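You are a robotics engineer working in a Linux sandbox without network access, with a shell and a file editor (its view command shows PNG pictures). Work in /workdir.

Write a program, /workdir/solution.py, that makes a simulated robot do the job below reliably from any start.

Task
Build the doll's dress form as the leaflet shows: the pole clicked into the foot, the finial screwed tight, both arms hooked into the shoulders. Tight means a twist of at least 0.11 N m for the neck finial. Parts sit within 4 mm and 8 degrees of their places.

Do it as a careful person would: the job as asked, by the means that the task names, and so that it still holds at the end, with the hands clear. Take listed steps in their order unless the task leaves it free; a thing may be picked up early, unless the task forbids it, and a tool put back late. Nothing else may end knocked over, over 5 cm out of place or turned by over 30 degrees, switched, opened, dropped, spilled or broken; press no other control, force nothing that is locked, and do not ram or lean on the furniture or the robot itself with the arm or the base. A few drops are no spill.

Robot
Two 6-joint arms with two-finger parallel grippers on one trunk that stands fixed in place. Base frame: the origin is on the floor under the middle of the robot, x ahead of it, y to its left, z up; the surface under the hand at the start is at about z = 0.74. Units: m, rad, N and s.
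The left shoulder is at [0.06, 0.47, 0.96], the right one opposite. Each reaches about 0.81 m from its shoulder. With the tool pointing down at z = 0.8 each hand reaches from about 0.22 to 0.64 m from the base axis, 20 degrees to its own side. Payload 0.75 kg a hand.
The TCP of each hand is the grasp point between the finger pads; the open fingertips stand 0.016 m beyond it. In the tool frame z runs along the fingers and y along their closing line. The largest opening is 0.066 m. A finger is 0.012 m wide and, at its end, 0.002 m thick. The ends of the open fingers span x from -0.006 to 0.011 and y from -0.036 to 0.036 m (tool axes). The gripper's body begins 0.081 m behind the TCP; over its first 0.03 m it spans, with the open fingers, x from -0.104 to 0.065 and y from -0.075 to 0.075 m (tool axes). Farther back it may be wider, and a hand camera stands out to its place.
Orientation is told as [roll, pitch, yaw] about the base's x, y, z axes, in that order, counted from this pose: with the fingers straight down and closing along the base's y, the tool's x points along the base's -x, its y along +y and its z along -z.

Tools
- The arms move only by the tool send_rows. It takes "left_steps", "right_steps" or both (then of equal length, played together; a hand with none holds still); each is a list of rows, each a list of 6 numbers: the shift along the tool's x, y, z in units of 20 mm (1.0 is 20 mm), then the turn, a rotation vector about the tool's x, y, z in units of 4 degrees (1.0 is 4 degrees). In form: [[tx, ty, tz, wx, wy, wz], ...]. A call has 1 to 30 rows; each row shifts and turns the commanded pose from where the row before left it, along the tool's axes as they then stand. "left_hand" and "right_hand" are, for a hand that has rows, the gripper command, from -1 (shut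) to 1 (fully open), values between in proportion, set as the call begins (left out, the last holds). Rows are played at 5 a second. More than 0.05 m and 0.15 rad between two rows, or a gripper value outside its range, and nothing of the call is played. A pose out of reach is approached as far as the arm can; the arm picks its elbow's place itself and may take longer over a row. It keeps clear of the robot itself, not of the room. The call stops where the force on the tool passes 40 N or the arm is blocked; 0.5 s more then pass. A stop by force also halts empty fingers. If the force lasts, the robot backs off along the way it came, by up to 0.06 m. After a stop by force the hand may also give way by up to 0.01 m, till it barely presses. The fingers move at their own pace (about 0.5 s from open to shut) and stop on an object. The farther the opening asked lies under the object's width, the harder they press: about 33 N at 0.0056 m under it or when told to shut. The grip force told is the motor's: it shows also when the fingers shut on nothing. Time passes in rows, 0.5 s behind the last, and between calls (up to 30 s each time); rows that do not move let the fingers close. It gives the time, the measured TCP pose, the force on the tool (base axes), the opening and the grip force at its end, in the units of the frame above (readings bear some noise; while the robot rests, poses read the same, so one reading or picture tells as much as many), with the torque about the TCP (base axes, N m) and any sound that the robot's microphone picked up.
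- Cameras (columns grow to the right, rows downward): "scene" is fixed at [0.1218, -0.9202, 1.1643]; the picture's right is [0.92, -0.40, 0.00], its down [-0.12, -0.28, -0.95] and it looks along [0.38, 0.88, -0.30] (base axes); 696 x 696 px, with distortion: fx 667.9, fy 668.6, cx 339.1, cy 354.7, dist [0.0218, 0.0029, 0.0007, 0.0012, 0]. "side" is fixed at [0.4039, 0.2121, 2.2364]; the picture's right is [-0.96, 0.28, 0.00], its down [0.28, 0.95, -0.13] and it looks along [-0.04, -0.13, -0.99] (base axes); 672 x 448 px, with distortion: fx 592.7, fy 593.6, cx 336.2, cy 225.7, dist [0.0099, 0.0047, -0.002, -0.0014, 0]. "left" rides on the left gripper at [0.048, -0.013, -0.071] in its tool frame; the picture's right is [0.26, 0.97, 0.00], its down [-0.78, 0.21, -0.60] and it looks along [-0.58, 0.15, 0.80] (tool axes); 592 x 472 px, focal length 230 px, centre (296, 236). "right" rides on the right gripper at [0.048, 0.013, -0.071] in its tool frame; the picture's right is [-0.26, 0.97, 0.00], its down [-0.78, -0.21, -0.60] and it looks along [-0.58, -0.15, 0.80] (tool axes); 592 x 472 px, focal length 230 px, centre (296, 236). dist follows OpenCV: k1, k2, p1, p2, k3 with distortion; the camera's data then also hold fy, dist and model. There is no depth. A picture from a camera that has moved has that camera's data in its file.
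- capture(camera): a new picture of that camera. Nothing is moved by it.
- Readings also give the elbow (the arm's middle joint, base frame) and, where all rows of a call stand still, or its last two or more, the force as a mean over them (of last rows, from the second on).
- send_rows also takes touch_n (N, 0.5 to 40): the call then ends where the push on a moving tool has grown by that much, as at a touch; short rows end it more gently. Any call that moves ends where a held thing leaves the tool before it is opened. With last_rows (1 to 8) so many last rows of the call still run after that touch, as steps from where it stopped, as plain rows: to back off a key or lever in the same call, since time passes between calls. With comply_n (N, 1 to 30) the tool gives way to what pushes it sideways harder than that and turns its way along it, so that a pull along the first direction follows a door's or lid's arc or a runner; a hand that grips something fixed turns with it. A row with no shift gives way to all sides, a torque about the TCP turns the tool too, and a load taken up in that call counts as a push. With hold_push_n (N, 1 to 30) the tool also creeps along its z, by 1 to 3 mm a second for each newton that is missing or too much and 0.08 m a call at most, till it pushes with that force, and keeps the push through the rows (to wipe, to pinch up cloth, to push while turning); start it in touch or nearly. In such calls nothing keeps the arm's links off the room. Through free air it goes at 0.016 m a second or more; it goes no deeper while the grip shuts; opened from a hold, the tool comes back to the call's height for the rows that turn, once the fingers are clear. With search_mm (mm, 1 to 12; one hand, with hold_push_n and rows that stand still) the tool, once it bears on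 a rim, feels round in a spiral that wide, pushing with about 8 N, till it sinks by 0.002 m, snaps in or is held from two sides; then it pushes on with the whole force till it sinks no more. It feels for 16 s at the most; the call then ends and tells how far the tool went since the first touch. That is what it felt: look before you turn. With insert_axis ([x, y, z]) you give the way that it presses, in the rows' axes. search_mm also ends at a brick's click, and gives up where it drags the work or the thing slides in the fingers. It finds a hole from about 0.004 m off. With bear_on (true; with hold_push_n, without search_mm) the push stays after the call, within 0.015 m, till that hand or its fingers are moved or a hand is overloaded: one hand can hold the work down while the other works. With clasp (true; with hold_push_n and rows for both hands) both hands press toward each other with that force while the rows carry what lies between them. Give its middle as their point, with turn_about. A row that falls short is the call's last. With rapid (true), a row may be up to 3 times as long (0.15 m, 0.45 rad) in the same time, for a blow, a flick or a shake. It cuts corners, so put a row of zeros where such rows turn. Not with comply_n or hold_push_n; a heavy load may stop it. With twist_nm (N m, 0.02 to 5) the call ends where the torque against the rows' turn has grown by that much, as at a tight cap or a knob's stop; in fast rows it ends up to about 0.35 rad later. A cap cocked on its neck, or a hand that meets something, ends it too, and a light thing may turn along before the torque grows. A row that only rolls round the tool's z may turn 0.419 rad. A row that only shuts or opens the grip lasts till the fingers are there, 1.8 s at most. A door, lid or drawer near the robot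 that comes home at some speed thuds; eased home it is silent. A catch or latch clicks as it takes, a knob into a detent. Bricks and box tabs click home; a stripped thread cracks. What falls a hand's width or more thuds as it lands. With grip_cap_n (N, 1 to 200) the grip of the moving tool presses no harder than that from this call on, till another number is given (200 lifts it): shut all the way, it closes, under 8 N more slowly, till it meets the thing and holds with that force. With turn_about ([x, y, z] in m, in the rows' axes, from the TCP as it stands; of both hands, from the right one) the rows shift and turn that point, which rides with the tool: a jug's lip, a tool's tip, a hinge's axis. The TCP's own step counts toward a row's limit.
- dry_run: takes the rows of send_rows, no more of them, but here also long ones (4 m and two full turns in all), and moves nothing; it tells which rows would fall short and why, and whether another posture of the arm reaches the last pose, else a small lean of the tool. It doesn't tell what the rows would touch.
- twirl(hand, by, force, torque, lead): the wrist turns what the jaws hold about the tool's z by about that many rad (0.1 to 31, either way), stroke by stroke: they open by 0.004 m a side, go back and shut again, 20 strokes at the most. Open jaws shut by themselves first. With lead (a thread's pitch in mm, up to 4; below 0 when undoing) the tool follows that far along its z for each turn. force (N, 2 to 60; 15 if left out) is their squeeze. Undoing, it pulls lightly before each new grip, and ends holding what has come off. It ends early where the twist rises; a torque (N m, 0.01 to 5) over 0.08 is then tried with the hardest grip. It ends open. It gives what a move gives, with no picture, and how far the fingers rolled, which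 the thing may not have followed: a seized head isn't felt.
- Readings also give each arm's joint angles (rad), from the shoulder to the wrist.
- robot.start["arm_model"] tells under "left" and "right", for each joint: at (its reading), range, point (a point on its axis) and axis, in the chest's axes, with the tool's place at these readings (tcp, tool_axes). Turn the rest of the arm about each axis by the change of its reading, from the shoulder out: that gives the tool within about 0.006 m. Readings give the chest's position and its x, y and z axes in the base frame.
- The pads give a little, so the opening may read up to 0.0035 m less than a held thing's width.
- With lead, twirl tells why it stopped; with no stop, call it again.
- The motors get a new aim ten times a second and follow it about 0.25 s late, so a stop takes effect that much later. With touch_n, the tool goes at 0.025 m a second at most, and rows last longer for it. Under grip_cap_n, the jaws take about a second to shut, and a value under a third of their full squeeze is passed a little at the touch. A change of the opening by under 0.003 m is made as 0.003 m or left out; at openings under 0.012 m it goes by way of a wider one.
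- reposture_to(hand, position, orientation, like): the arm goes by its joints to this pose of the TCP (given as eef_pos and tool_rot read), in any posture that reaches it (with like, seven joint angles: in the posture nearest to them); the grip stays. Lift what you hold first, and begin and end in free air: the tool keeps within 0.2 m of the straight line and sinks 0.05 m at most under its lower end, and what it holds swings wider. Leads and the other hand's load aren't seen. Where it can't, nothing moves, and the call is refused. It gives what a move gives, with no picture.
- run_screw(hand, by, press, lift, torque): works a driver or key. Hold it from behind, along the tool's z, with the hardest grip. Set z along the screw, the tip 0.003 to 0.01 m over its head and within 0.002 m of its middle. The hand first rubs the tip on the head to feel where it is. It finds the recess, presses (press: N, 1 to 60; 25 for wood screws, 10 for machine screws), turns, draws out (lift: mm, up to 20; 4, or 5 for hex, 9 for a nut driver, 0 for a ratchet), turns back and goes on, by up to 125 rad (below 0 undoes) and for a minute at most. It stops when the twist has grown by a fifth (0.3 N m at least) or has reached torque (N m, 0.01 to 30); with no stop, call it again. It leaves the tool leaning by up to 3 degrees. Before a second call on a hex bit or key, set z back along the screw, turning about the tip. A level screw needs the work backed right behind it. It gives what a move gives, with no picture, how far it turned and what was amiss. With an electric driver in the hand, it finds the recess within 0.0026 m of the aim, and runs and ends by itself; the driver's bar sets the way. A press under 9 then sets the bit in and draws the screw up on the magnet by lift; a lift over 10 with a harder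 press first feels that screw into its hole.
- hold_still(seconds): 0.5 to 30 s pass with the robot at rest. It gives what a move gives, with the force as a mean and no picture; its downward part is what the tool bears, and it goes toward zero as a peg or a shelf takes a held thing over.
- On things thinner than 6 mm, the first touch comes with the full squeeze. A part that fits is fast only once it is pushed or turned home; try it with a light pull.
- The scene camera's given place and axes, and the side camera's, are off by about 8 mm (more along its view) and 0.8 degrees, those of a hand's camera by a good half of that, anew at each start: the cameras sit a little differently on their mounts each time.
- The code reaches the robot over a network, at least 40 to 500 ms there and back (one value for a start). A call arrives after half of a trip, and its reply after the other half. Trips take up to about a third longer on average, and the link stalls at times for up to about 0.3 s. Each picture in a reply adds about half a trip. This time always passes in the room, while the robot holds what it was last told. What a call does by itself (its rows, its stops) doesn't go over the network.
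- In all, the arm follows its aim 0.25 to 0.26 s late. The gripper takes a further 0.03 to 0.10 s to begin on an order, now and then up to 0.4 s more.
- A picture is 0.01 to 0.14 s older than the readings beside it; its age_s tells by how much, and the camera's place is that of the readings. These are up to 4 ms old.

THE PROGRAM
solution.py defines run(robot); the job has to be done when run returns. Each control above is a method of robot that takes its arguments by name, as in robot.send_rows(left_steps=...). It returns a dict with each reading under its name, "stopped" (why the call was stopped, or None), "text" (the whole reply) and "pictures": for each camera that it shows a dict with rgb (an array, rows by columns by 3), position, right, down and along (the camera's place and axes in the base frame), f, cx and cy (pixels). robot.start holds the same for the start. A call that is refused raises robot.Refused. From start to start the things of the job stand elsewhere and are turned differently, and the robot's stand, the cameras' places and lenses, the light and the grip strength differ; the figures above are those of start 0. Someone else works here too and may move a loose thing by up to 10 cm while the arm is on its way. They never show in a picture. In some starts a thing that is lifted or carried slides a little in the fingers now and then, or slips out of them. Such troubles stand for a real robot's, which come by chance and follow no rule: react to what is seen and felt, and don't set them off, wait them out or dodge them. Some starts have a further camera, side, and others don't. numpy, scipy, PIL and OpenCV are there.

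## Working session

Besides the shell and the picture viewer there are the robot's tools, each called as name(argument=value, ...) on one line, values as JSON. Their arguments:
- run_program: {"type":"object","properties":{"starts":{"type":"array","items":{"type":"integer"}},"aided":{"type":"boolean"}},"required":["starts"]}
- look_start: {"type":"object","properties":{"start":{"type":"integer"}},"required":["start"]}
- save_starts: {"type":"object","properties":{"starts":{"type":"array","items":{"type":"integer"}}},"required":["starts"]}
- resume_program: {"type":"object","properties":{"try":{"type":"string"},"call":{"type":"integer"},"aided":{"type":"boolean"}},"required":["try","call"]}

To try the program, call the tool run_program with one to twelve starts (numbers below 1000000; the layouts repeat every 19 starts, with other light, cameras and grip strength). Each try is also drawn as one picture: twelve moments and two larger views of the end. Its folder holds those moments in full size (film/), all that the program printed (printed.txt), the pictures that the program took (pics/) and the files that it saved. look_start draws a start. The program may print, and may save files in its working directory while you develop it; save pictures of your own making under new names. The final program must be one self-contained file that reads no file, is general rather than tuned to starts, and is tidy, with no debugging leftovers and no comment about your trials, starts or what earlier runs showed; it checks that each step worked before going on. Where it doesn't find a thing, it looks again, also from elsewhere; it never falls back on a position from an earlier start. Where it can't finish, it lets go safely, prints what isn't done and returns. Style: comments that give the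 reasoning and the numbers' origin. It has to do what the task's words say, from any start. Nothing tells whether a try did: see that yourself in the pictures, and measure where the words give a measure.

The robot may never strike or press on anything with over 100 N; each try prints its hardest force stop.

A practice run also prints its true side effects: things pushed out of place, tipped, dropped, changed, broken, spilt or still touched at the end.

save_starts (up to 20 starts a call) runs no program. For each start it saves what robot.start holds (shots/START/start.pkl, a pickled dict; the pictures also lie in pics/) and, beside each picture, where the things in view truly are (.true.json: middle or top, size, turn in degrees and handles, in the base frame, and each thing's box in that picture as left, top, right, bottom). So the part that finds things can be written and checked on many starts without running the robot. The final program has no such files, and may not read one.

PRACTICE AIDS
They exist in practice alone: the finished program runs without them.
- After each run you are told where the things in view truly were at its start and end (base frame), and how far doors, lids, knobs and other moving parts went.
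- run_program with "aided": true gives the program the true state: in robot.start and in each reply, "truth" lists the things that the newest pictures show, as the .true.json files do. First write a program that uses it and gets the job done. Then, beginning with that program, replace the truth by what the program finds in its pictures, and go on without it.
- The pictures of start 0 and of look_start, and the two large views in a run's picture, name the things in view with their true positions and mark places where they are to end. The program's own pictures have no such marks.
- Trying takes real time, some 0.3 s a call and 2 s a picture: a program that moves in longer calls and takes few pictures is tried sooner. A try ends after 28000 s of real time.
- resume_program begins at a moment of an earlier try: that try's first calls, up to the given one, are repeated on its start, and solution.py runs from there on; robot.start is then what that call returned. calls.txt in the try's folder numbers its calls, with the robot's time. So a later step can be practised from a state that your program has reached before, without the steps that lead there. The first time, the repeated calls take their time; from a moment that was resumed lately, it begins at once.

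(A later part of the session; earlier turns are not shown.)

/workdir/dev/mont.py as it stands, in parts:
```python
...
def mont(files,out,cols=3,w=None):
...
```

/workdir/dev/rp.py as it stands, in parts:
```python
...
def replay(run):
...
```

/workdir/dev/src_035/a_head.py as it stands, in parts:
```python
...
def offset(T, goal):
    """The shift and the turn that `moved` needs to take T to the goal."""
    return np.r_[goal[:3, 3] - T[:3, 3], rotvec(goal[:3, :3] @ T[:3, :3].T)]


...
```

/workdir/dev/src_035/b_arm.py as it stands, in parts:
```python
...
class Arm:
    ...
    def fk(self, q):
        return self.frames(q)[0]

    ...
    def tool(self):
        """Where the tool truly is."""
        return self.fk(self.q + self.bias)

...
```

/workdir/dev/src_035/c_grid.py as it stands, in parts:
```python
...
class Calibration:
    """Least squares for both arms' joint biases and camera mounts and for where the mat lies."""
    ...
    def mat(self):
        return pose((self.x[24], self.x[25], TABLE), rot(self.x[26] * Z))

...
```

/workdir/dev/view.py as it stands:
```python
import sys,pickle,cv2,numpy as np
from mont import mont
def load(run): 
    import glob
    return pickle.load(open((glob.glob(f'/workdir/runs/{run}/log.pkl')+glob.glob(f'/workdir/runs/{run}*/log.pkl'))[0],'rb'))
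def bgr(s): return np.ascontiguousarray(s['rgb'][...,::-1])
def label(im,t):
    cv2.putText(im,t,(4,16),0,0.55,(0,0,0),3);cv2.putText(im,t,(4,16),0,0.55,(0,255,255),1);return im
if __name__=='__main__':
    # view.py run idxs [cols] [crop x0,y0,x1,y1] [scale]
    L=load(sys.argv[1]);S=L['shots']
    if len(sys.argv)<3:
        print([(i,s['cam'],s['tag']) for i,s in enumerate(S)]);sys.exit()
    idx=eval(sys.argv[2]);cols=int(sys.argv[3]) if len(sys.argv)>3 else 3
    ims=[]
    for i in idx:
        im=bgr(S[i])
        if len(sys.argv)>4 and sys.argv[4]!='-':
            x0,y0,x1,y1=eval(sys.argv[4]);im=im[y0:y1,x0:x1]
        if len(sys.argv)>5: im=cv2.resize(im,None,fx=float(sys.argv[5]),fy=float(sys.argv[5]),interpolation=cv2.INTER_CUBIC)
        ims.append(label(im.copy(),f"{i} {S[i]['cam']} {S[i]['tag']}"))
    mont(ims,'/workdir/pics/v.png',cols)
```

View /workdir/pics/v.png

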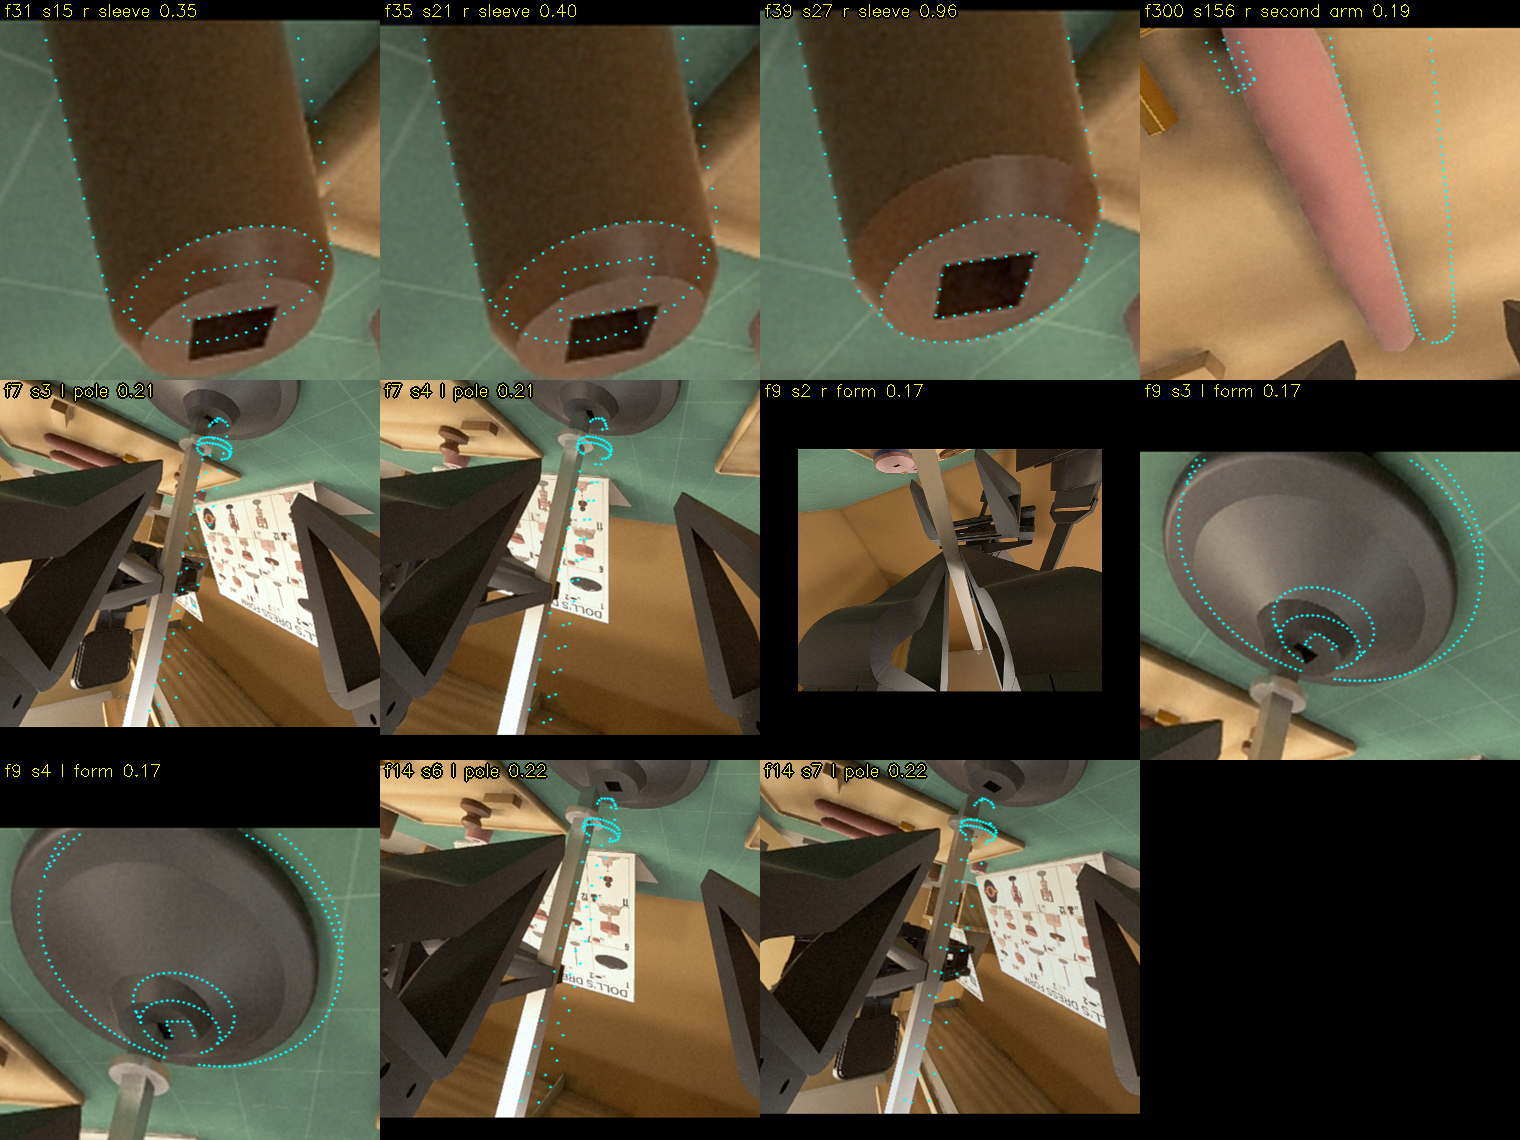

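```bash
cd /workdir/dev; cat src/c_grid*; cat rp.py t15.py
```

```text
# ---------------------------------------------------------------------------
# Self-calibration. The readings are off by millimetres and degrees, while the fits have
# 0.3 mm of play. The cutting mat's ruled squares give a hand camera's true pose.

SQUARE = 0.05             # the ruling's pitch, measured against the trays' known size


def mat_mask(rgb):
    r, g, b = cv2.GaussianBlur(rgb.astype(np.float32), (0, 0), 1.5).transpose(2, 0, 1)
    green = (g > 1.08 * r) & (g > 1.05 * b)
    if green.sum() < 500:
        return np.zeros(green.shape, np.uint8)
    green &= g > 0.42 * np.percentile(g[green], 75)      # the black fingers mirror the mat dimly
    return cv2.morphologyEx(green.astype(np.uint8), cv2.MORPH_CLOSE, np.ones((3, 3)))


def ruling_points(rgb):
    """Points on the crests of the mat's pale lines, and the lines' normals, in pixels."""
    mat = cv2.erode(mat_mask(rgb), np.ones((11, 11))) > 0
    if not mat.any():
        return np.zeros((0, 2)), np.zeros((0, 2))
    light = np.log(cv2.GaussianBlur(rgb.astype(np.float32) @ np.float32([.45, .4, .15]), (0, 0), 1.2) + 8)
    gx, gy, xx, yy, xy = (cv2.Sobel(light, -1, i, j) / (8 if i + j == 1 else 4)
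                          for i, j in ((1, 0), (0, 1), (2, 0), (0, 2), (1, 1)))
    curve = np.maximum(np.hypot((xx - yy) / 2, xy) - (xx + yy) / 2, 1e-6)
    angle = 0.5 * np.arctan2(-2 * xy, yy - xx)
    to_crest = (gx * np.cos(angle) + gy * np.sin(angle)) / curve
    grain = 1.48 * np.median(np.abs(xx[mat]))
    crest = mat & (np.abs(to_crest) < 0.6) & (curve > max(2.5 * grain, 0.003))
    crest[:3] = crest[-3:] = crest[:, :3] = crest[:, -3:] = False
    _, labels, stats, _ = cv2.connectedComponentsWithStats(crest.astype(np.uint8))
    crest &= stats[labels, cv2.CC_STAT_AREA] >= 8
    c, s, total = (cv2.GaussianBlur(crest * curve * w, (0, 0), 2.5)
                   for w in (np.cos(2 * angle), np.sin(2 * angle), 1))
    crest &= np.hypot(c, s) > 0.8 * total                # straight runs only, no crossings
    v, u = np.nonzero(crest)
    own, mean = angle[crest], 0.5 * np.arctan2(s, c)[crest]
    points = np.c_[u, v] + to_crest[crest][:, None] * np.c_[np.cos(own), np.sin(own)]
    return points, np.c_[np.cos(mean), np.sin(mean)]


def pose_over_mat(picture, guess, slack):
    """The camera's pose in the mat's frame (lines at whole squares, the mat at z = 0).

    Returns it with its information matrix, or None if too little ruling shows.
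    `slack` is how far (rad) the guess's turn may be off.
    """
    uv, n = ruling_points(picture["rgb"])
    p, R = guess[:3, 3], guess[:3, :3]
    rays = np.c_[(uv - (picture["cx"], picture["cy"])) / picture["f"], np.ones(len(uv))]
    steep = unit(rays) @ R[2] < -0.3
    rays, n = rays[steep], n[steep]
    if len(rays) < 150:
        return None
    # The turn: each bit of line spans a plane with the camera that must hold the x or the y axis.
    planes = unit(np.cross(rays, np.c_[-n[:, 1], n[:, 0], np.zeros(len(n))]))
    for scale in (0.12, 0.08, 0.05, 0.03, 0.03, 0.03):
        W = planes @ R.T
        k = (np.abs(W[:, 0]) < np.abs(W[:, 1])).astype(int)      # the coordinate that the line keeps
        along = np.eye(3)[1 - k]
        r, J = (W * along).sum(1), np.cross(W, along)
        w = 0.1 / (scale * (1 + (r / scale) ** 2)) ** 2
        R = rot(-np.linalg.solve((J.T * w) @ J + np.eye(3) / slack ** 2,
                                 (J.T * w) @ r + rotvec(R @ guess[:3, :3].T) / slack ** 2)) @ R
    rays, k = rays[np.abs(r) < 0.08], k[np.abs(r) < 0.08]
    if min(k.sum(), (1 - k).sum()) < 40:
        return None
    # The height at which the lines repeat with the right pitch; their phase gives x and y.
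    i, D = np.arange(len(k)), rays @ R.T
    heights = p[2] + np.arange(-0.4, 0.4, 0.02) * slack
    waves = unit(D)[:, 2] ** 2 * np.exp(-2j * np.pi * heights[:, None] * D[i, k] / D[:, 2] / SQUARE)
    waves = np.c_[waves[:, k == 0].sum(1), waves[:, k == 1].sum(1)]
    best = np.abs(waves).sum(1).argmax()
    xy = -np.angle(waves[best]) / (2 * np.pi) * SQUARE
    p = np.r_[p[:2] + wrap(xy - p[:2], SQUARE), heights[best]]
    # All six together, on the points' distance from their lines in pixels.
    for scale in (4, 3, 2, 1.5, 1, 0.7, 0.5, 0.5):
        D = rays @ R.T
        line = np.round((p[k] - p[2] * D[i, k] / D[:, 2]) / SQUARE) * SQUARE
        plane, by_shift = np.zeros((2, len(k), 3))
        plane[i, k], plane[:, 2] = -p[2], p[k] - line
        by_shift[i, k], by_shift[:, 2] = D[:, 2], -D[i, k]
        gain = picture["f"] / np.linalg.norm((plane @ R)[:, :2], axis=1)
        r, J = (plane * D).sum(1) * gain, np.c_[by_shift, np.cross(D, plane)] * gain[:, None]
        w = 1 / (1 + (r / scale) ** 2) ** 2
        info = (J.T * w) @ J + 10 * np.eye(6)
        step = -np.linalg.solve(info, (J.T * w) @ r)
        p, R = p + step[:3], rot(step[3:]) @ R
    # Neighbouring points err alike, so each counts as if good to 1 px though they scatter by 0.2.
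    return (pose(p, R), info) if np.mean(np.abs(r) < 1) > 0.85 else None


class Calibration:
    """Least squares for both arms' joint biases and camera mounts and for where the mat lies."""

    # Expected sizes: per arm six biases, the mount's shift and turn; then the mat's x, y and turn.
    SPREAD = np.r_[np.tile(np.r_[.008, .005, .005, .03, .02, .08, [.004] * 3, [.008] * 3], 2), 1, 1, .01]
    # What the model leaves unexplained in one picture.
    NOISE = np.diag(np.r_[[0.3 * MM] * 3, [1.2e-3] * 3] ** 2)

    def __init__(self, arms):
        self.arms = arms
        self.x = np.zeros(len(self.SPREAD))
        self.sights = []

    @property
    def mat(self):
        return pose((self.x[24], self.x[25], TABLE), rot(self.x[26] * Z))

    def count(self, arm):
        return sum(sight[0] is arm for sight in self.sights)

    def locate(self, arm, picture):
        """The true pose of the camera for a new picture, which also betters the calibration."""
        q = arm.ik(camera_pose(picture) @ inv(arm.told_mount))
        if q is not None and np.abs(q - arm.q).max() < 0.2:
            arm.q = q
        settled = self.count(arm) >= 5
        guess = arm.tool @ arm.mount
        tries = (pose_over_mat(picture, inv(self.mat) @ guess, slack) for slack in (0.07, 0.03, 0.01)[2 * settled:])
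        found = next(filter(None, tries), None)
        if found is None:
            return guess
        seen, cov = found[0], np.linalg.inv(found[1])
        miss = offset(guess, self.mat @ seen)
        if settled and (norm(miss[:3]) > 8 * MM or norm(miss[3:]) > 2 * DEG):
            return guess
        if not settled:
            # All squares look alike. The camera's turn and height, which don't hang on that,
            # first take out most of the arm's error; then the nearest square is the right one.
            self.solve(self.sights + [(arm, arm.q, seen, cov + np.diag([1, 1, 0, 0, 0, 0]))])
            place = (inv(self.mat) @ arm.tool @ arm.mount)[:2, 3]
            seen[:2, 3] = place + wrap(seen[:2, 3] - place, SQUARE)
        self.sights.append((arm, arm.q, seen, cov))
        self.solve(self.sights)
        guess = arm.tool @ arm.mount
        step = self.NOISE @ np.linalg.solve(self.NOISE + cov, offset(guess, self.mat @ seen))
        return moved(guess, step[:3], step[3:])

    def solve(self, sights):
        for _ in range(3 if len(sights) < 16 else 1):
            H, g = np.diag(self.SPREAD ** -2), -self.x / self.SPREAD ** 2
            for arm, q, seen, cov in sights:
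                T, at = arm.fk(q + arm.bias), 12 * self.arms.index(arm)
                camera = self.mat @ seen
                J = np.zeros((6, len(self.x)))
                J[:, at:at + 6] = arm.jacobian(q + arm.bias, arm.mount[:3, 3])
                J[:3, at + 6:at + 9] = J[3:, at + 9:at + 12] = T[:3, :3]
                J[0, 24] = J[1, 25] = J[5, 26] = -1
                J[:3, 26] = -np.cross(Z, camera[:3, 3] - self.mat[:3, 3])
                miss, W = offset(T @ arm.mount, camera), np.linalg.inv(self.NOISE + cov)
                if self.count(arm) > 6:                  # a picture taken under load counts less
                    W /= max(1, miss @ W @ miss / 12)
                H += J.T @ W @ J
                g += J.T @ W @ miss
            self.x += np.linalg.solve(H, g)
            for arm, x in zip(self.arms, self.x[:24].reshape(2, 12)):
                arm.bias, arm.mount = x[:6].copy(), moved(arm.told_mount, x[6:9], x[9:])
# replay the first survey of a logged run offline:  b,views,truth=replay('032_start11')
import sys
exec(open('/workdir/dev/lib.py').read());exec(open('/workdir/dev/exp/dbg.py').read())
from view import load,label,mont,bgr
QUIET=True
def say(*a): pass
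def replay(run):
    global TAP
    L=pickle.load(open(f'/workdir/runs/{run}/log.pkl','rb'));st=L['start']
    class R:
        start=st;Refused=KeyError
        def reposture_to(s,**k): raise KeyError
    b=Job(R());TAP=Tap(R());A={a.name:a for a in b.arms}
    shots=[(a,st['pictures'][a.name],st) for a in b.arms];prev=st
    for a,p,_ in shots: b.calibration.locate(a,p)
    import glob;files=[f for f in sorted(glob.glob(f'/workdir/runs/{run}/pics/*.png'),key=lambda f:int(f.split('/')[-1].split('_')[0])) if '/000_' not in f]
    for n,(k,a,r) in enumerate(L['calls'][:28],1):
        if k=='capture':
            c=a['camera'];p=dict(r['pictures'][c],rgb=cv2.imread(files.pop(0))[...,::-1].copy())
            shots.append((A[c],p,prev));b.calibration.locate(A[c],p)
        else: prev=r;b.hear(r)
    V=[]
    for a,p,then in shots:
        b.hear(then);v=View(p,b.calibration.locate(a,p),a,b.arms);v.raw=p['rgb'];V.append(v)
    b.furnishing=Furnishing(V)
    return b,V,things(st['truth'])
from rp import *
ims=[]
for run in sys.argv[1:]:
    b,V,D=replay(run);F=b.furnishing
    im=np.dstack([F.area*90,(F.floor>TABLE)*150,0*F.area]).astype(np.uint8);im=cv2.resize(im,None,fx=2,fy=2,interpolation=0)
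    b.spot(b.parts,V);sh=np.array(D['dress form foot'][0]['centre'][:2])-b.foot.pose[:2,3]
    out=[]
    for n in('form block tray','form fittings tray'):
        c=np.array(D[n][0]['centre'][:2])-sh;g=SPACE[:,:,0,:2];m=(F.floor>TABLE)&(np.abs(g[...,1]-c[1])<.2)
        out.append([int(round(1e3*x)) for x in (c[0]-.155-g[m&(np.abs(g[...,1]-c[1])<.1)][:,0].min(),g[m][:,0].max()-c[0]-.155,c[1]-.14-g[m][:,1].min(),g[m][:,1].max()-c[1]-.14)])
        u=lambda p:tuple(int(x) for x in ((p-SPACE[0,0,0,:2])/CELL*2+1)[::-1])
        cv2.rectangle(im,u(c-(.155,.14)),u(c+(.155,.14)),(255,255,255))
    print(run,'overhang near/far/right/left',out,[(p.name,round(p.pose[2,3]*1e3,1)) for p in b.blocks if 'disc' in p.name and p.pose is not None],[p.name for p in b.parts if p.pose is None])
    ims.append(label(im,run))
mont(ims,'/workdir/pics/v.png',2)
```

```bash
cd /workdir/dev; cat > t16.py <<'EOF'
from rp import *
np.set_printoptions(precision=1,suppress=True,linewidth=200)
run=sys.argv[1]
_loc=Calibration.locate
def loc(s,arm,p):
    n=len(s.sights);g=arm.tool@arm.mount;T=_loc(s,arm,p)
    if len(s.sights)>n: print(arm.name,n,'seen',(s.sights[-1][2][:3,3]*1e3),'miss before',offset(g,s.mat@s.sights[-1][2])*1e3,'after',offset(arm.tool@arm.mount,s.mat@s.sights[-1][2])*1e3)
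    else: print(arm.name,'none')
    return T
Calibration.locate=loc
b,V,D=replay(run)
print(b.calibration.x[:12]*1e3,'\n',b.calibration.x[12:24]*1e3,b.calibration.x[24:]*1e3)
mont([label(np.ascontiguousarray(v.raw[...,::-1]),str(i)) for i,v in enumerate(V)],'/workdir/pics/v.png',4)
EOF
python3 t16.py 035_start30; python3 - <<'EOF'
import cv2
im=cv2.imread('/workdir/pics/v.png');cv2.imwrite('/workdir/pics/v.png',cv2.resize(im,None,fx=.65,fy=.65,interpolation=cv2.INTER_AREA))
EOF
```

```text
left 0 seen [290.2 308.5 401.1] miss before [ -0.7  -8.3   3.5 -41.5  12.6  77.3] after [ 0.   0.   0.  -0.1  0.   0. ]
right 1 seen [302.1 -24.6 318.9] miss before [-0.4 -8.5 -1.2 53.7 56.  95. ] after [ 0.  -0.1 -0.   0.2  0.1 -0. ]
left 2 seen [389.9 225.6 313. ] miss before [ 1.  -0.5 -0.7  4.1  0.3 -1.8] after [ 0.1 -0.  -0.1 -0.1  0.6  0.7]
left 3 seen [399.9 385.7 295.8] miss before [ 2.3 -5.8 -0.  -2.8 -0.4  5.1] after [ 0.3  0.2  0.  -1.3 -0.4  0.2]
left 4 seen [223.4 447.6 224.8] miss before [-0.9 -1.6 -2.1  1.3 -5.1  1.2] after [-0.3 -0.2 -0.6  0.1 -3.1 -0.4]
left 5 seen [193.4 311.8 327.7] miss before [-0.2 -0.5 -0.5  2.1 -0.4  0.7] after [-0.2 -0.1 -0.1  1.6 -0.4  0.2]
left 6 seen [289.5 248.6 211.1] miss before [ 0.3 -0.7 -0.6  5.6 -7.9  0.1] after [-0.2 -0.4 -0.4  1.6 -0.8  0.6]
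left 7 seen [365.9 195.3 242.4] miss before [ 0.2 -0.  -0.2  2.6 -0.5  0.4] after [ 0.2 -0.5 -0.2  1.5 -0.4  0.7]
right 8 seen [ 394.5 -185.7  306.5] miss before [ 3.1 -0.2 -1.1 -1.1  1.2 -0.5] after [ 0.7 -0.4 -0.5 -0.2  1.2 -0.5]
right 9 seen [ 400.9 -349.1  284.9] miss before [ 2.2 -0.9 -0.6  5.7  0.6  1.6] after [ 0.4 -0.9 -0.1  4.   0.2  1.3]
right 10 seen [ 231.2 -414.5  219.2] miss before [-5.6  1.6 -4.2 -4.5 -0.7 -5.1] after [-0.5  0.2 -1.  -0.7 -1.2 -0.8]
right 11 seen [ 196.9 -274.1  320.3] miss before [-0.8  2.8  0.4  4.1  2.1  2.9] after [-1.3  0.8 -0.1  0.5 -0.6  1.2]
right none
right 12 seen [ 370.2 -153.7  235.7] miss before [-4.2  2.   0.3  1.9  0.8 -0.4] after [-1.  -0.7  0.   0.9 -1.2  0.7]
left 13 seen [290.2 308.6 401.1] miss before [-0.   1.5  0.5 -1.7 -0.1 -2.3] after [ 0.   0.4  0.2 -0.7 -0.2 -0.8]
right 14 seen [302.1 -24.6 319. ] miss before [-0.8 -0.6  0.8  0.3 -1.  -0.1] after [-0.2 -0.1  0.4 -0.  -0.3 -0.5]
left 15 seen [389.9 225.6 313. ] miss before [-0.1 -0.5 -0.5  3.  -1.9 -0.8] after [ 0.1 -0.1 -0.1 -0.7  0.3 -0. ]
left 16 seen [399.9 385.7 295.8] miss before [ 1.5  0.1 -0.1 -3.   0.6 -0.5] after [ 1.7  0.6 -0.  -2.1 -0.   0.2]
left 17 seen [223.4 447.6 224.8] miss before [ 0.3  0.1 -1.5 -1.  -5.   0.4] after [ 0.1  0.2 -0.9 -1.  -3.8 -0.1]
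left 18 seen [193.3 311.8 327.7] miss before [-1.4  0.1 -0.4  1.2 -0.7  1.2] after [-0.8  0.  -0.   1.3 -0.5  0.3]
left 19 seen [289.5 248.6 211.1] miss before [-5.4  3.  -0.8  5.  -7.4  1. ] after [-5.2  2.3 -0.4  3.9 -6.6  3. ]
left 20 seen [365.9 195.3 242.4] miss before [-3.2 -0.3 -0.7  4.4 -3.1 -1. ] after [-2.5 -0.1 -0.8  3.9 -2.9 -0.1]
right 21 seen [ 394.6 -185.7  306.5] miss before [ 0.9 -0.8 -0.1 -0.4  2.  -1.7] after [ 1.  -0.1 -0.2 -0.2  1.7 -0.4]
right 22 seen [ 400.9 -349.1  284.9] miss before [ 2.  -2.4 -1.   1.4  3.8  0.7] after [ 2.8 -1.5 -1.   1.4  2.6  1.6]
right 23 seen [ 231.2 -414.5  219.2] miss before [-1.1 -2.1 -0.5  4.2 -1.2 -1.1] after [-0.2 -0.7 -0.6  2.8 -1.4  0.3]
right 24 seen [ 196.9 -274.1  320.3] miss before [-0.3  0.2  0.4  2.8  2.8  1. ] after [-0.2  0.5  0.1 -0.   0.4  1.3]
right none
right 25 seen [ 370.2 -153.7  235.7] miss before [-4.4 -2.2 -0.4  0.6 -2.   0.9] after [-4.5 -2.2 -0.5  0.6 -2.4  1.5]
[-16.1  -4.2   5.   52.2 -12.8  62.6   2.5  -1.3  -1.4  -8.6  -4.   -0.5] 
 [ -19.7   -6.8    1.    70.8   -5.  -119.5   -3.3  -10.5    7.8   -0.3    6.4    0.7] [  3.8 -24.3  -1.3]
```

View /workdir/pics/v.png

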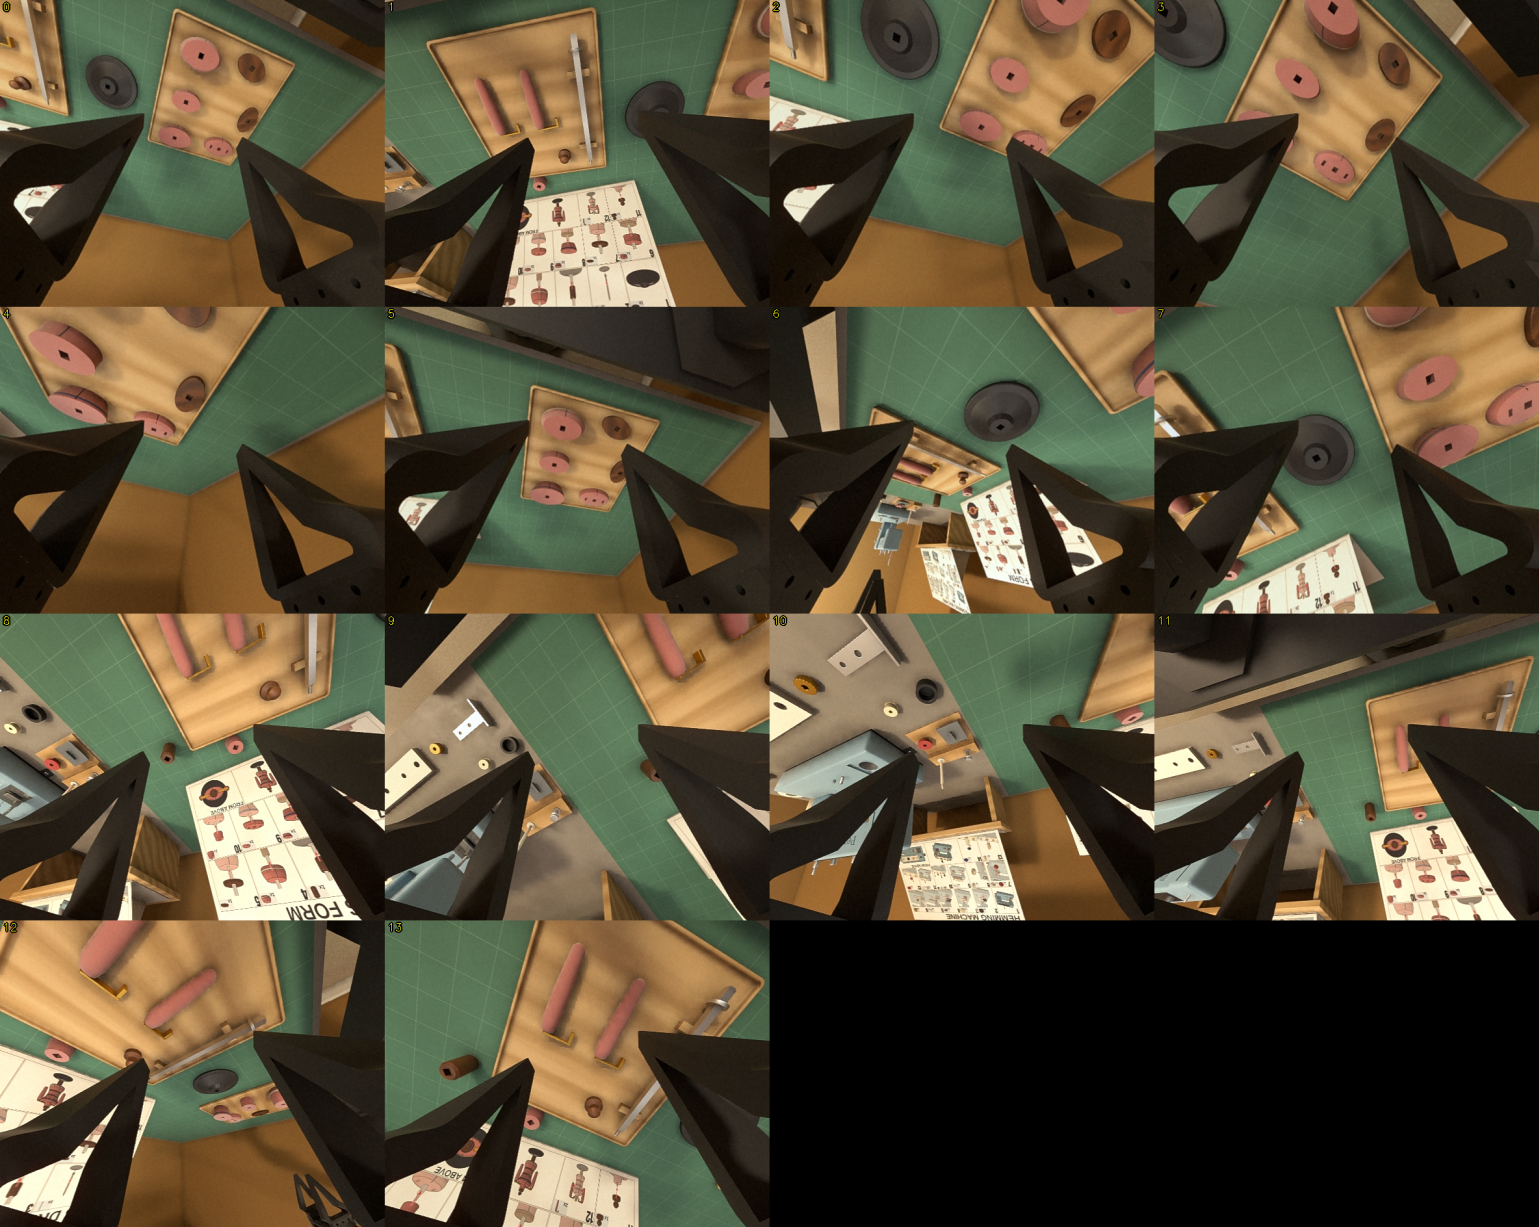

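```bash
cd /workdir/dev; ls; cat > t17.py <<'EOF'
from rp import *
import glob
np.set_printoptions(precision=1,suppress=True,linewidth=200)
out={}
for d in sorted(glob.glob('/workdir/runs/03[2-5]_start*')):
    run=d.split('/')[-1]
    if not os.path.exists(d+'/log.pkl'): continue
    try: b,V,D=replay(run)
    except Exception as e: print(run,repr(e));continue
    C=b.calibration;n=len(C.sights)//2
    S=C.sights[-n:]
    r=np.array([offset(a.fk(q+a.bias)@a.mount,C.mat@seen) for a,q,seen,cov in S])
    print(run,n,'rms',np.sqrt((r**2).mean(0))*1e3,'x',C.x*1e3)
    out[run]=dict(start={k:v for k,v in b.robot.start.items() if k!='pictures'},pics={c:{k:v for k,v in p.items() if k!='rgb'} for c,p in b.robot.start['pictures'].items()},sights=[(a.name,q,seen,cov) for a,q,seen,cov in S],x=C.x)
pickle.dump(out,open('sights.pkl','wb'))
EOF
python3 t17.py
```

```text
__pycache__
an1.py
an10.py
an11.py
an12.py
an13.py
an2.py
an3.py
an4.py
an5.py
an6.py
an7.py
an8.py
an9.py
bot.py
build.py
cal1.pkl
cal1.py
cal2.py
carve.py
cmp.py
col.py
dims.py
dims2.py
ed.py
exp
fake.py
fing.py
fv.py
grid0.py
gridfit.py
kin.py
lagfit.py
lagfit2.py
lib.py
mont.py
mv.py
off.py
plot.py
res.py
rp.py
shapes0.py
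src
src_028
src_032
src_035
stiff.py
sv.py
t1.py
t10.py
t11.py
t12.py
t13.py
t14.py
t15.py
t16.py
t2.py
t3.py
t4.py
t5.py
t6.py
t7.py
t8.py
t9.py
tl.py
tq.py
true025.pkl
truths.py
view.py
vz.py
yw.py
032_start11 13 rms [1.7 0.5 0.4 2.  1.8 0.9] x [ -19.    -2.7    2.5   53.    -3.3   67.4    5.3    5.5    1.    -3.1   -2.    -2.   -17.5   -5.     3.3   72.7  -12.2 -114.6    1.7    1.6    0.2    5.5   -5.8   -1.4    3.3  -18.3    2.4]
032_start13 14 rms [0.7 0.4 0.5 1.5 1.5 1.4] x [ -7.2  -3.5   5.   22.7  -0.6  -9.1   0.3  -0.4   2.1   5.   -0.6   0.2  12.1   3.5  -5.3 -28.8   6.1 -33.2   7.1  -1.4  -5.1  -3.3  -3.5   0.3   1.5 -23.1   1.7]
032_start14 14 rms [0.5 0.4 0.3 2.  1.7 0.9] x [ 16.6   5.4  -2.8 -45.1  15.5  49.6  -0.6   0.7  -2.   -3.  -11.3  -0.6  -3.8  -5.3  13.3   4.4  12.3  47.9   4.4   2.2  -5.    3.2   2.2   0.3  -2.1 -20.5  -4.3]
032_start6 14 rms [0.5 0.5 0.3 1.5 1.  0.6] x [-33.8  -2.4   6.2  35.8  36.6  66.4   5.7   1.2  -2.6   0.1   1.6  -1.2  16.   -3.3   5.4   5.9 -49.1   2.7   2.3  -0.4  -2.9  -1.7   1.9   0.2   3.4 -23.8  18. ]
033_start12 14 rms [0.3 0.4 0.3 1.4 1.1 0.6] x [  0.9   3.9  -5.2   9.2  19.9 -29.5  -9.1   2.2   6.4   2.6   1.8   0.3  12.2   3.3  -0.6 -37.3  23.6  55.7  -0.3   1.8   3.7   0.2  -9.1   0.2  -1.9 -22.5  -2.8]
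033_start16 14 rms [0.5 0.5 0.4 2.2 1.9 0.8] x [ 36.6   7.7  -9.6 -89.6 -11.3  88.4   6.6   2.2  -8.8  -6.3   2.5  -1.7 -18.3  -0.7   3.9  39.2  21.2  29.5   6.   -1.7  -2.   -9.5  -1.7   0.9   1.9 -18.3 -10. ]
033_start17 14 rms [0.6 0.4 0.4 1.9 1.6 1.1] x [ -1.3   3.3  -2.9   0.7  10.2  41.4   0.1  -0.8   4.2   3.3  -5.6  -0.3 -11.9  -2.6   2.3  39.8   6.6 -46.1   0.7  -6.3   5.    2.5   0.5   0.8   0.6 -21.1  -0.2]
033_start9 14 rms [0.4 0.3 0.4 1.5 1.2 0.6] x [  7.1   1.5  -0.3 -28.9  13.5  17.    4.2   5.2   4.    0.8  -3.1  -1.4 -14.5  -1.8   1.7  45.   11.8 -27.   -5.2   0.3  -4.3  -3.3   2.5  -0.6   0.3 -20.7   0.3]
034_start18 14 rms [1.1 0.7 0.5 1.8 1.8 0.9] x [ -9.1  -1.    1.5  13.8   7.4  32.5   7.4  -3.4  -6.3  -1.6   0.9  -0.  -15.6  -5.6   3.   61.3 -12.2   8.5  10.6  -0.7  -5.3 -11.6  -4.2   0.8   2.6 -21.6   2.4]
034_start19 14 rms [0.4 0.3 0.4 1.1 1.2 0.5] x [  4.   -0.3   1.8 -20.6  -2.4 -41.9  -0.5   3.2   6.8   1.8   7.6  -0.2   6.3  -0.8   2.4  -6.5 -14.5  38.2  -0.2   0.6  -8.7  -0.3  -4.5   0.3   2.9 -21.5   2.3]
034_start20 14 rms [0.4 0.4 0.3 1.8 1.2 0.6] x [-13.6  -3.    5.1  34.6   9.9 -95.2   1.4  -3.2   3.7  -2.5   3.    1.5  -2.9   1.3   2.7   4.8  11.6 -16.6   8.4   2.4 -10.   -2.9  -4.   -0.2  -1.1 -22.3  -1. ]
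034_start21 14 rms [0.4 0.3 0.4 1.5 1.1 0.8] x [ 14.5   3.9  -1.3 -32.3   1.4 -86.6   1.2  -1.   -5.8   7.1  -7.8   1.   -1.8   1.    0.4  -0.3  28.4  -3.5  -4.1  -0.9   5.6   3.5 -14.8  -0.1  -1.  -21.2  -5. ]
034_start22 14 rms [1.2 0.9 0.7 2.5 1.2 0.5] x [ -8.3  -3.    2.3  30.2 -39.1   8.6   0.3   6.8   4.3   2.    2.2  -1.4 -11.8  -5.8   4.8  30.3 -28.1  11.7   1.5  -6.7  -0.2   4.2   7.9   1.5   8.5 -23.6  -2.6]
034_start24 14 rms [0.3 0.4 0.5 1.7 1.  0.5] x [ -3.2  -2.2   2.8   7.1  -4.5  40.6   4.1   1.1   3.7   5.9  -2.1  -0.8  -0.7  -0.4   5.1   2.7 -10.2  12.2  -2.8  -5.2  -0.1   2.2  -7.9   1.    3.3 -22.2   0. ]
034_start26 14 rms [0.5 0.4 0.5 2.3 1.5 1.1] x [  14.6    3.3   -0.8  -36.7    4.3 -106.6    7.2   -0.3   -4.3    2.    -0.7    0.7    0.8   -0.5    3.1   -3.7   23.3  -53.2   -3.4    0.9    2.7   -2.2    9.8   -0.9   -1.1  -20.9   -4.6]
034_start29 14 rms [0.8 0.4 0.4 1.  1.4 0.7] x [-16.2  -6.4   7.6  48.7 -16.3  -0.1   1.8   0.4  -1.   -8.5  -7.8  -0.2  -2.8   1.1  -3.    5.1  -4.3  32.1  -4.4  -4.9   0.9   0.2   3.    1.1   4.3 -22.9  -0.8]
035_start23 14 rms [0.3 0.3 0.4 1.3 1.5 0.6] x [ 29.5   4.7  -1.  -76.3   0.6 -39.3  -0.1   2.2   0.2  -1.7  -1.1  -0.   -9.5   1.2  -0.1  21.7  24.5   4.1   1.3   1.9   4.6   1.2  -0.5  -0.2  -0.4 -19.5  -4.5]
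035_start24 14 rms [0.4 0.4 0.5 1.5 1.  0.5] x [ -3.5  -2.7   2.5   7.   -3.8  40.5   4.1   1.1   3.9   6.   -2.   -0.8  -0.6  -0.6   5.1   2.7 -10.   12.2  -2.9  -5.2   0.    2.1  -7.9   1.    3.3 -22.2   0.1]
035_start25 14 rms [0.6 0.4 0.3 1.2 0.9 0.6] x [-32.8  -1.8   5.7  36.5  37.4  69.2  -1.5   1.6   1.9  -3.8   0.5  -0.9  13.9  -2.    5.3   7.1 -48.6   7.    0.6   0.1   4.7  -4.2  -6.9   0.1   3.8 -23.1  17. ]
035_start26 14 rms [0.4 0.4 0.5 2.3 1.5 1. ] x [  15.1    3.2   -0.7  -36.7    4.5 -106.2    7.3   -0.2   -4.2    2.    -0.7    0.7    0.8   -0.8    2.3   -4.    24.4  -53.    -3.4    0.9    3.    -2.5   10.    -0.9   -1.2  -21.    -4.6]
035_start27 14 rms [0.2 0.3 0.4 1.7 0.9 0.8] x [  1.5  -4.7   6.    5.6  -8.1  11.3  -0.2  -2.7  -1.4  -5.9  -0.3   0.4   6.5  -4.7  10.8 -22.   -1.8  16.4   0.4   1.7  -4.8  -4.3 -14.2  -0.1   1.5 -22.8  -2.4]
035_start30 13 rms [1.6 0.9 0.5 1.5 1.5 0.8] x [ -16.1   -4.2    5.    52.2  -12.8   62.6    2.5   -1.3   -1.4   -8.6   -4.    -0.5  -19.7   -6.8    1.    70.8   -5.  -119.5   -3.3  -10.5    7.8   -0.3    6.4    0.7    3.8  -24.3   -1.3]
035_start32 14 rms [0.4 0.2 0.4 1.6 1.1 0.9] x [ -8.4  -3.7   3.6  23.3   1.3  -2.1   0.2  -0.4   0.6   8.2  -1.5   0.1  11.9   1.   -2.9 -28.3   6.1 -26.9   4.5   3.5 -12.   -4.3  -5.3  -0.7   1.7 -23.1   1.6]
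035_start34 14 rms [0.9 0.8 0.9 3.5 2.4 1.1] x [  2.9   1.9  -3.5  -7.8  -0.8  -6.2   4.6   3.2  -5.6   4.2  -8.8  -0.8  -3.1   1.5   1.2  13.  -13.1 -47.3  -1.7  -5.    7.6   6.    3.8   0.4   4.4 -21.9   0.8]
```

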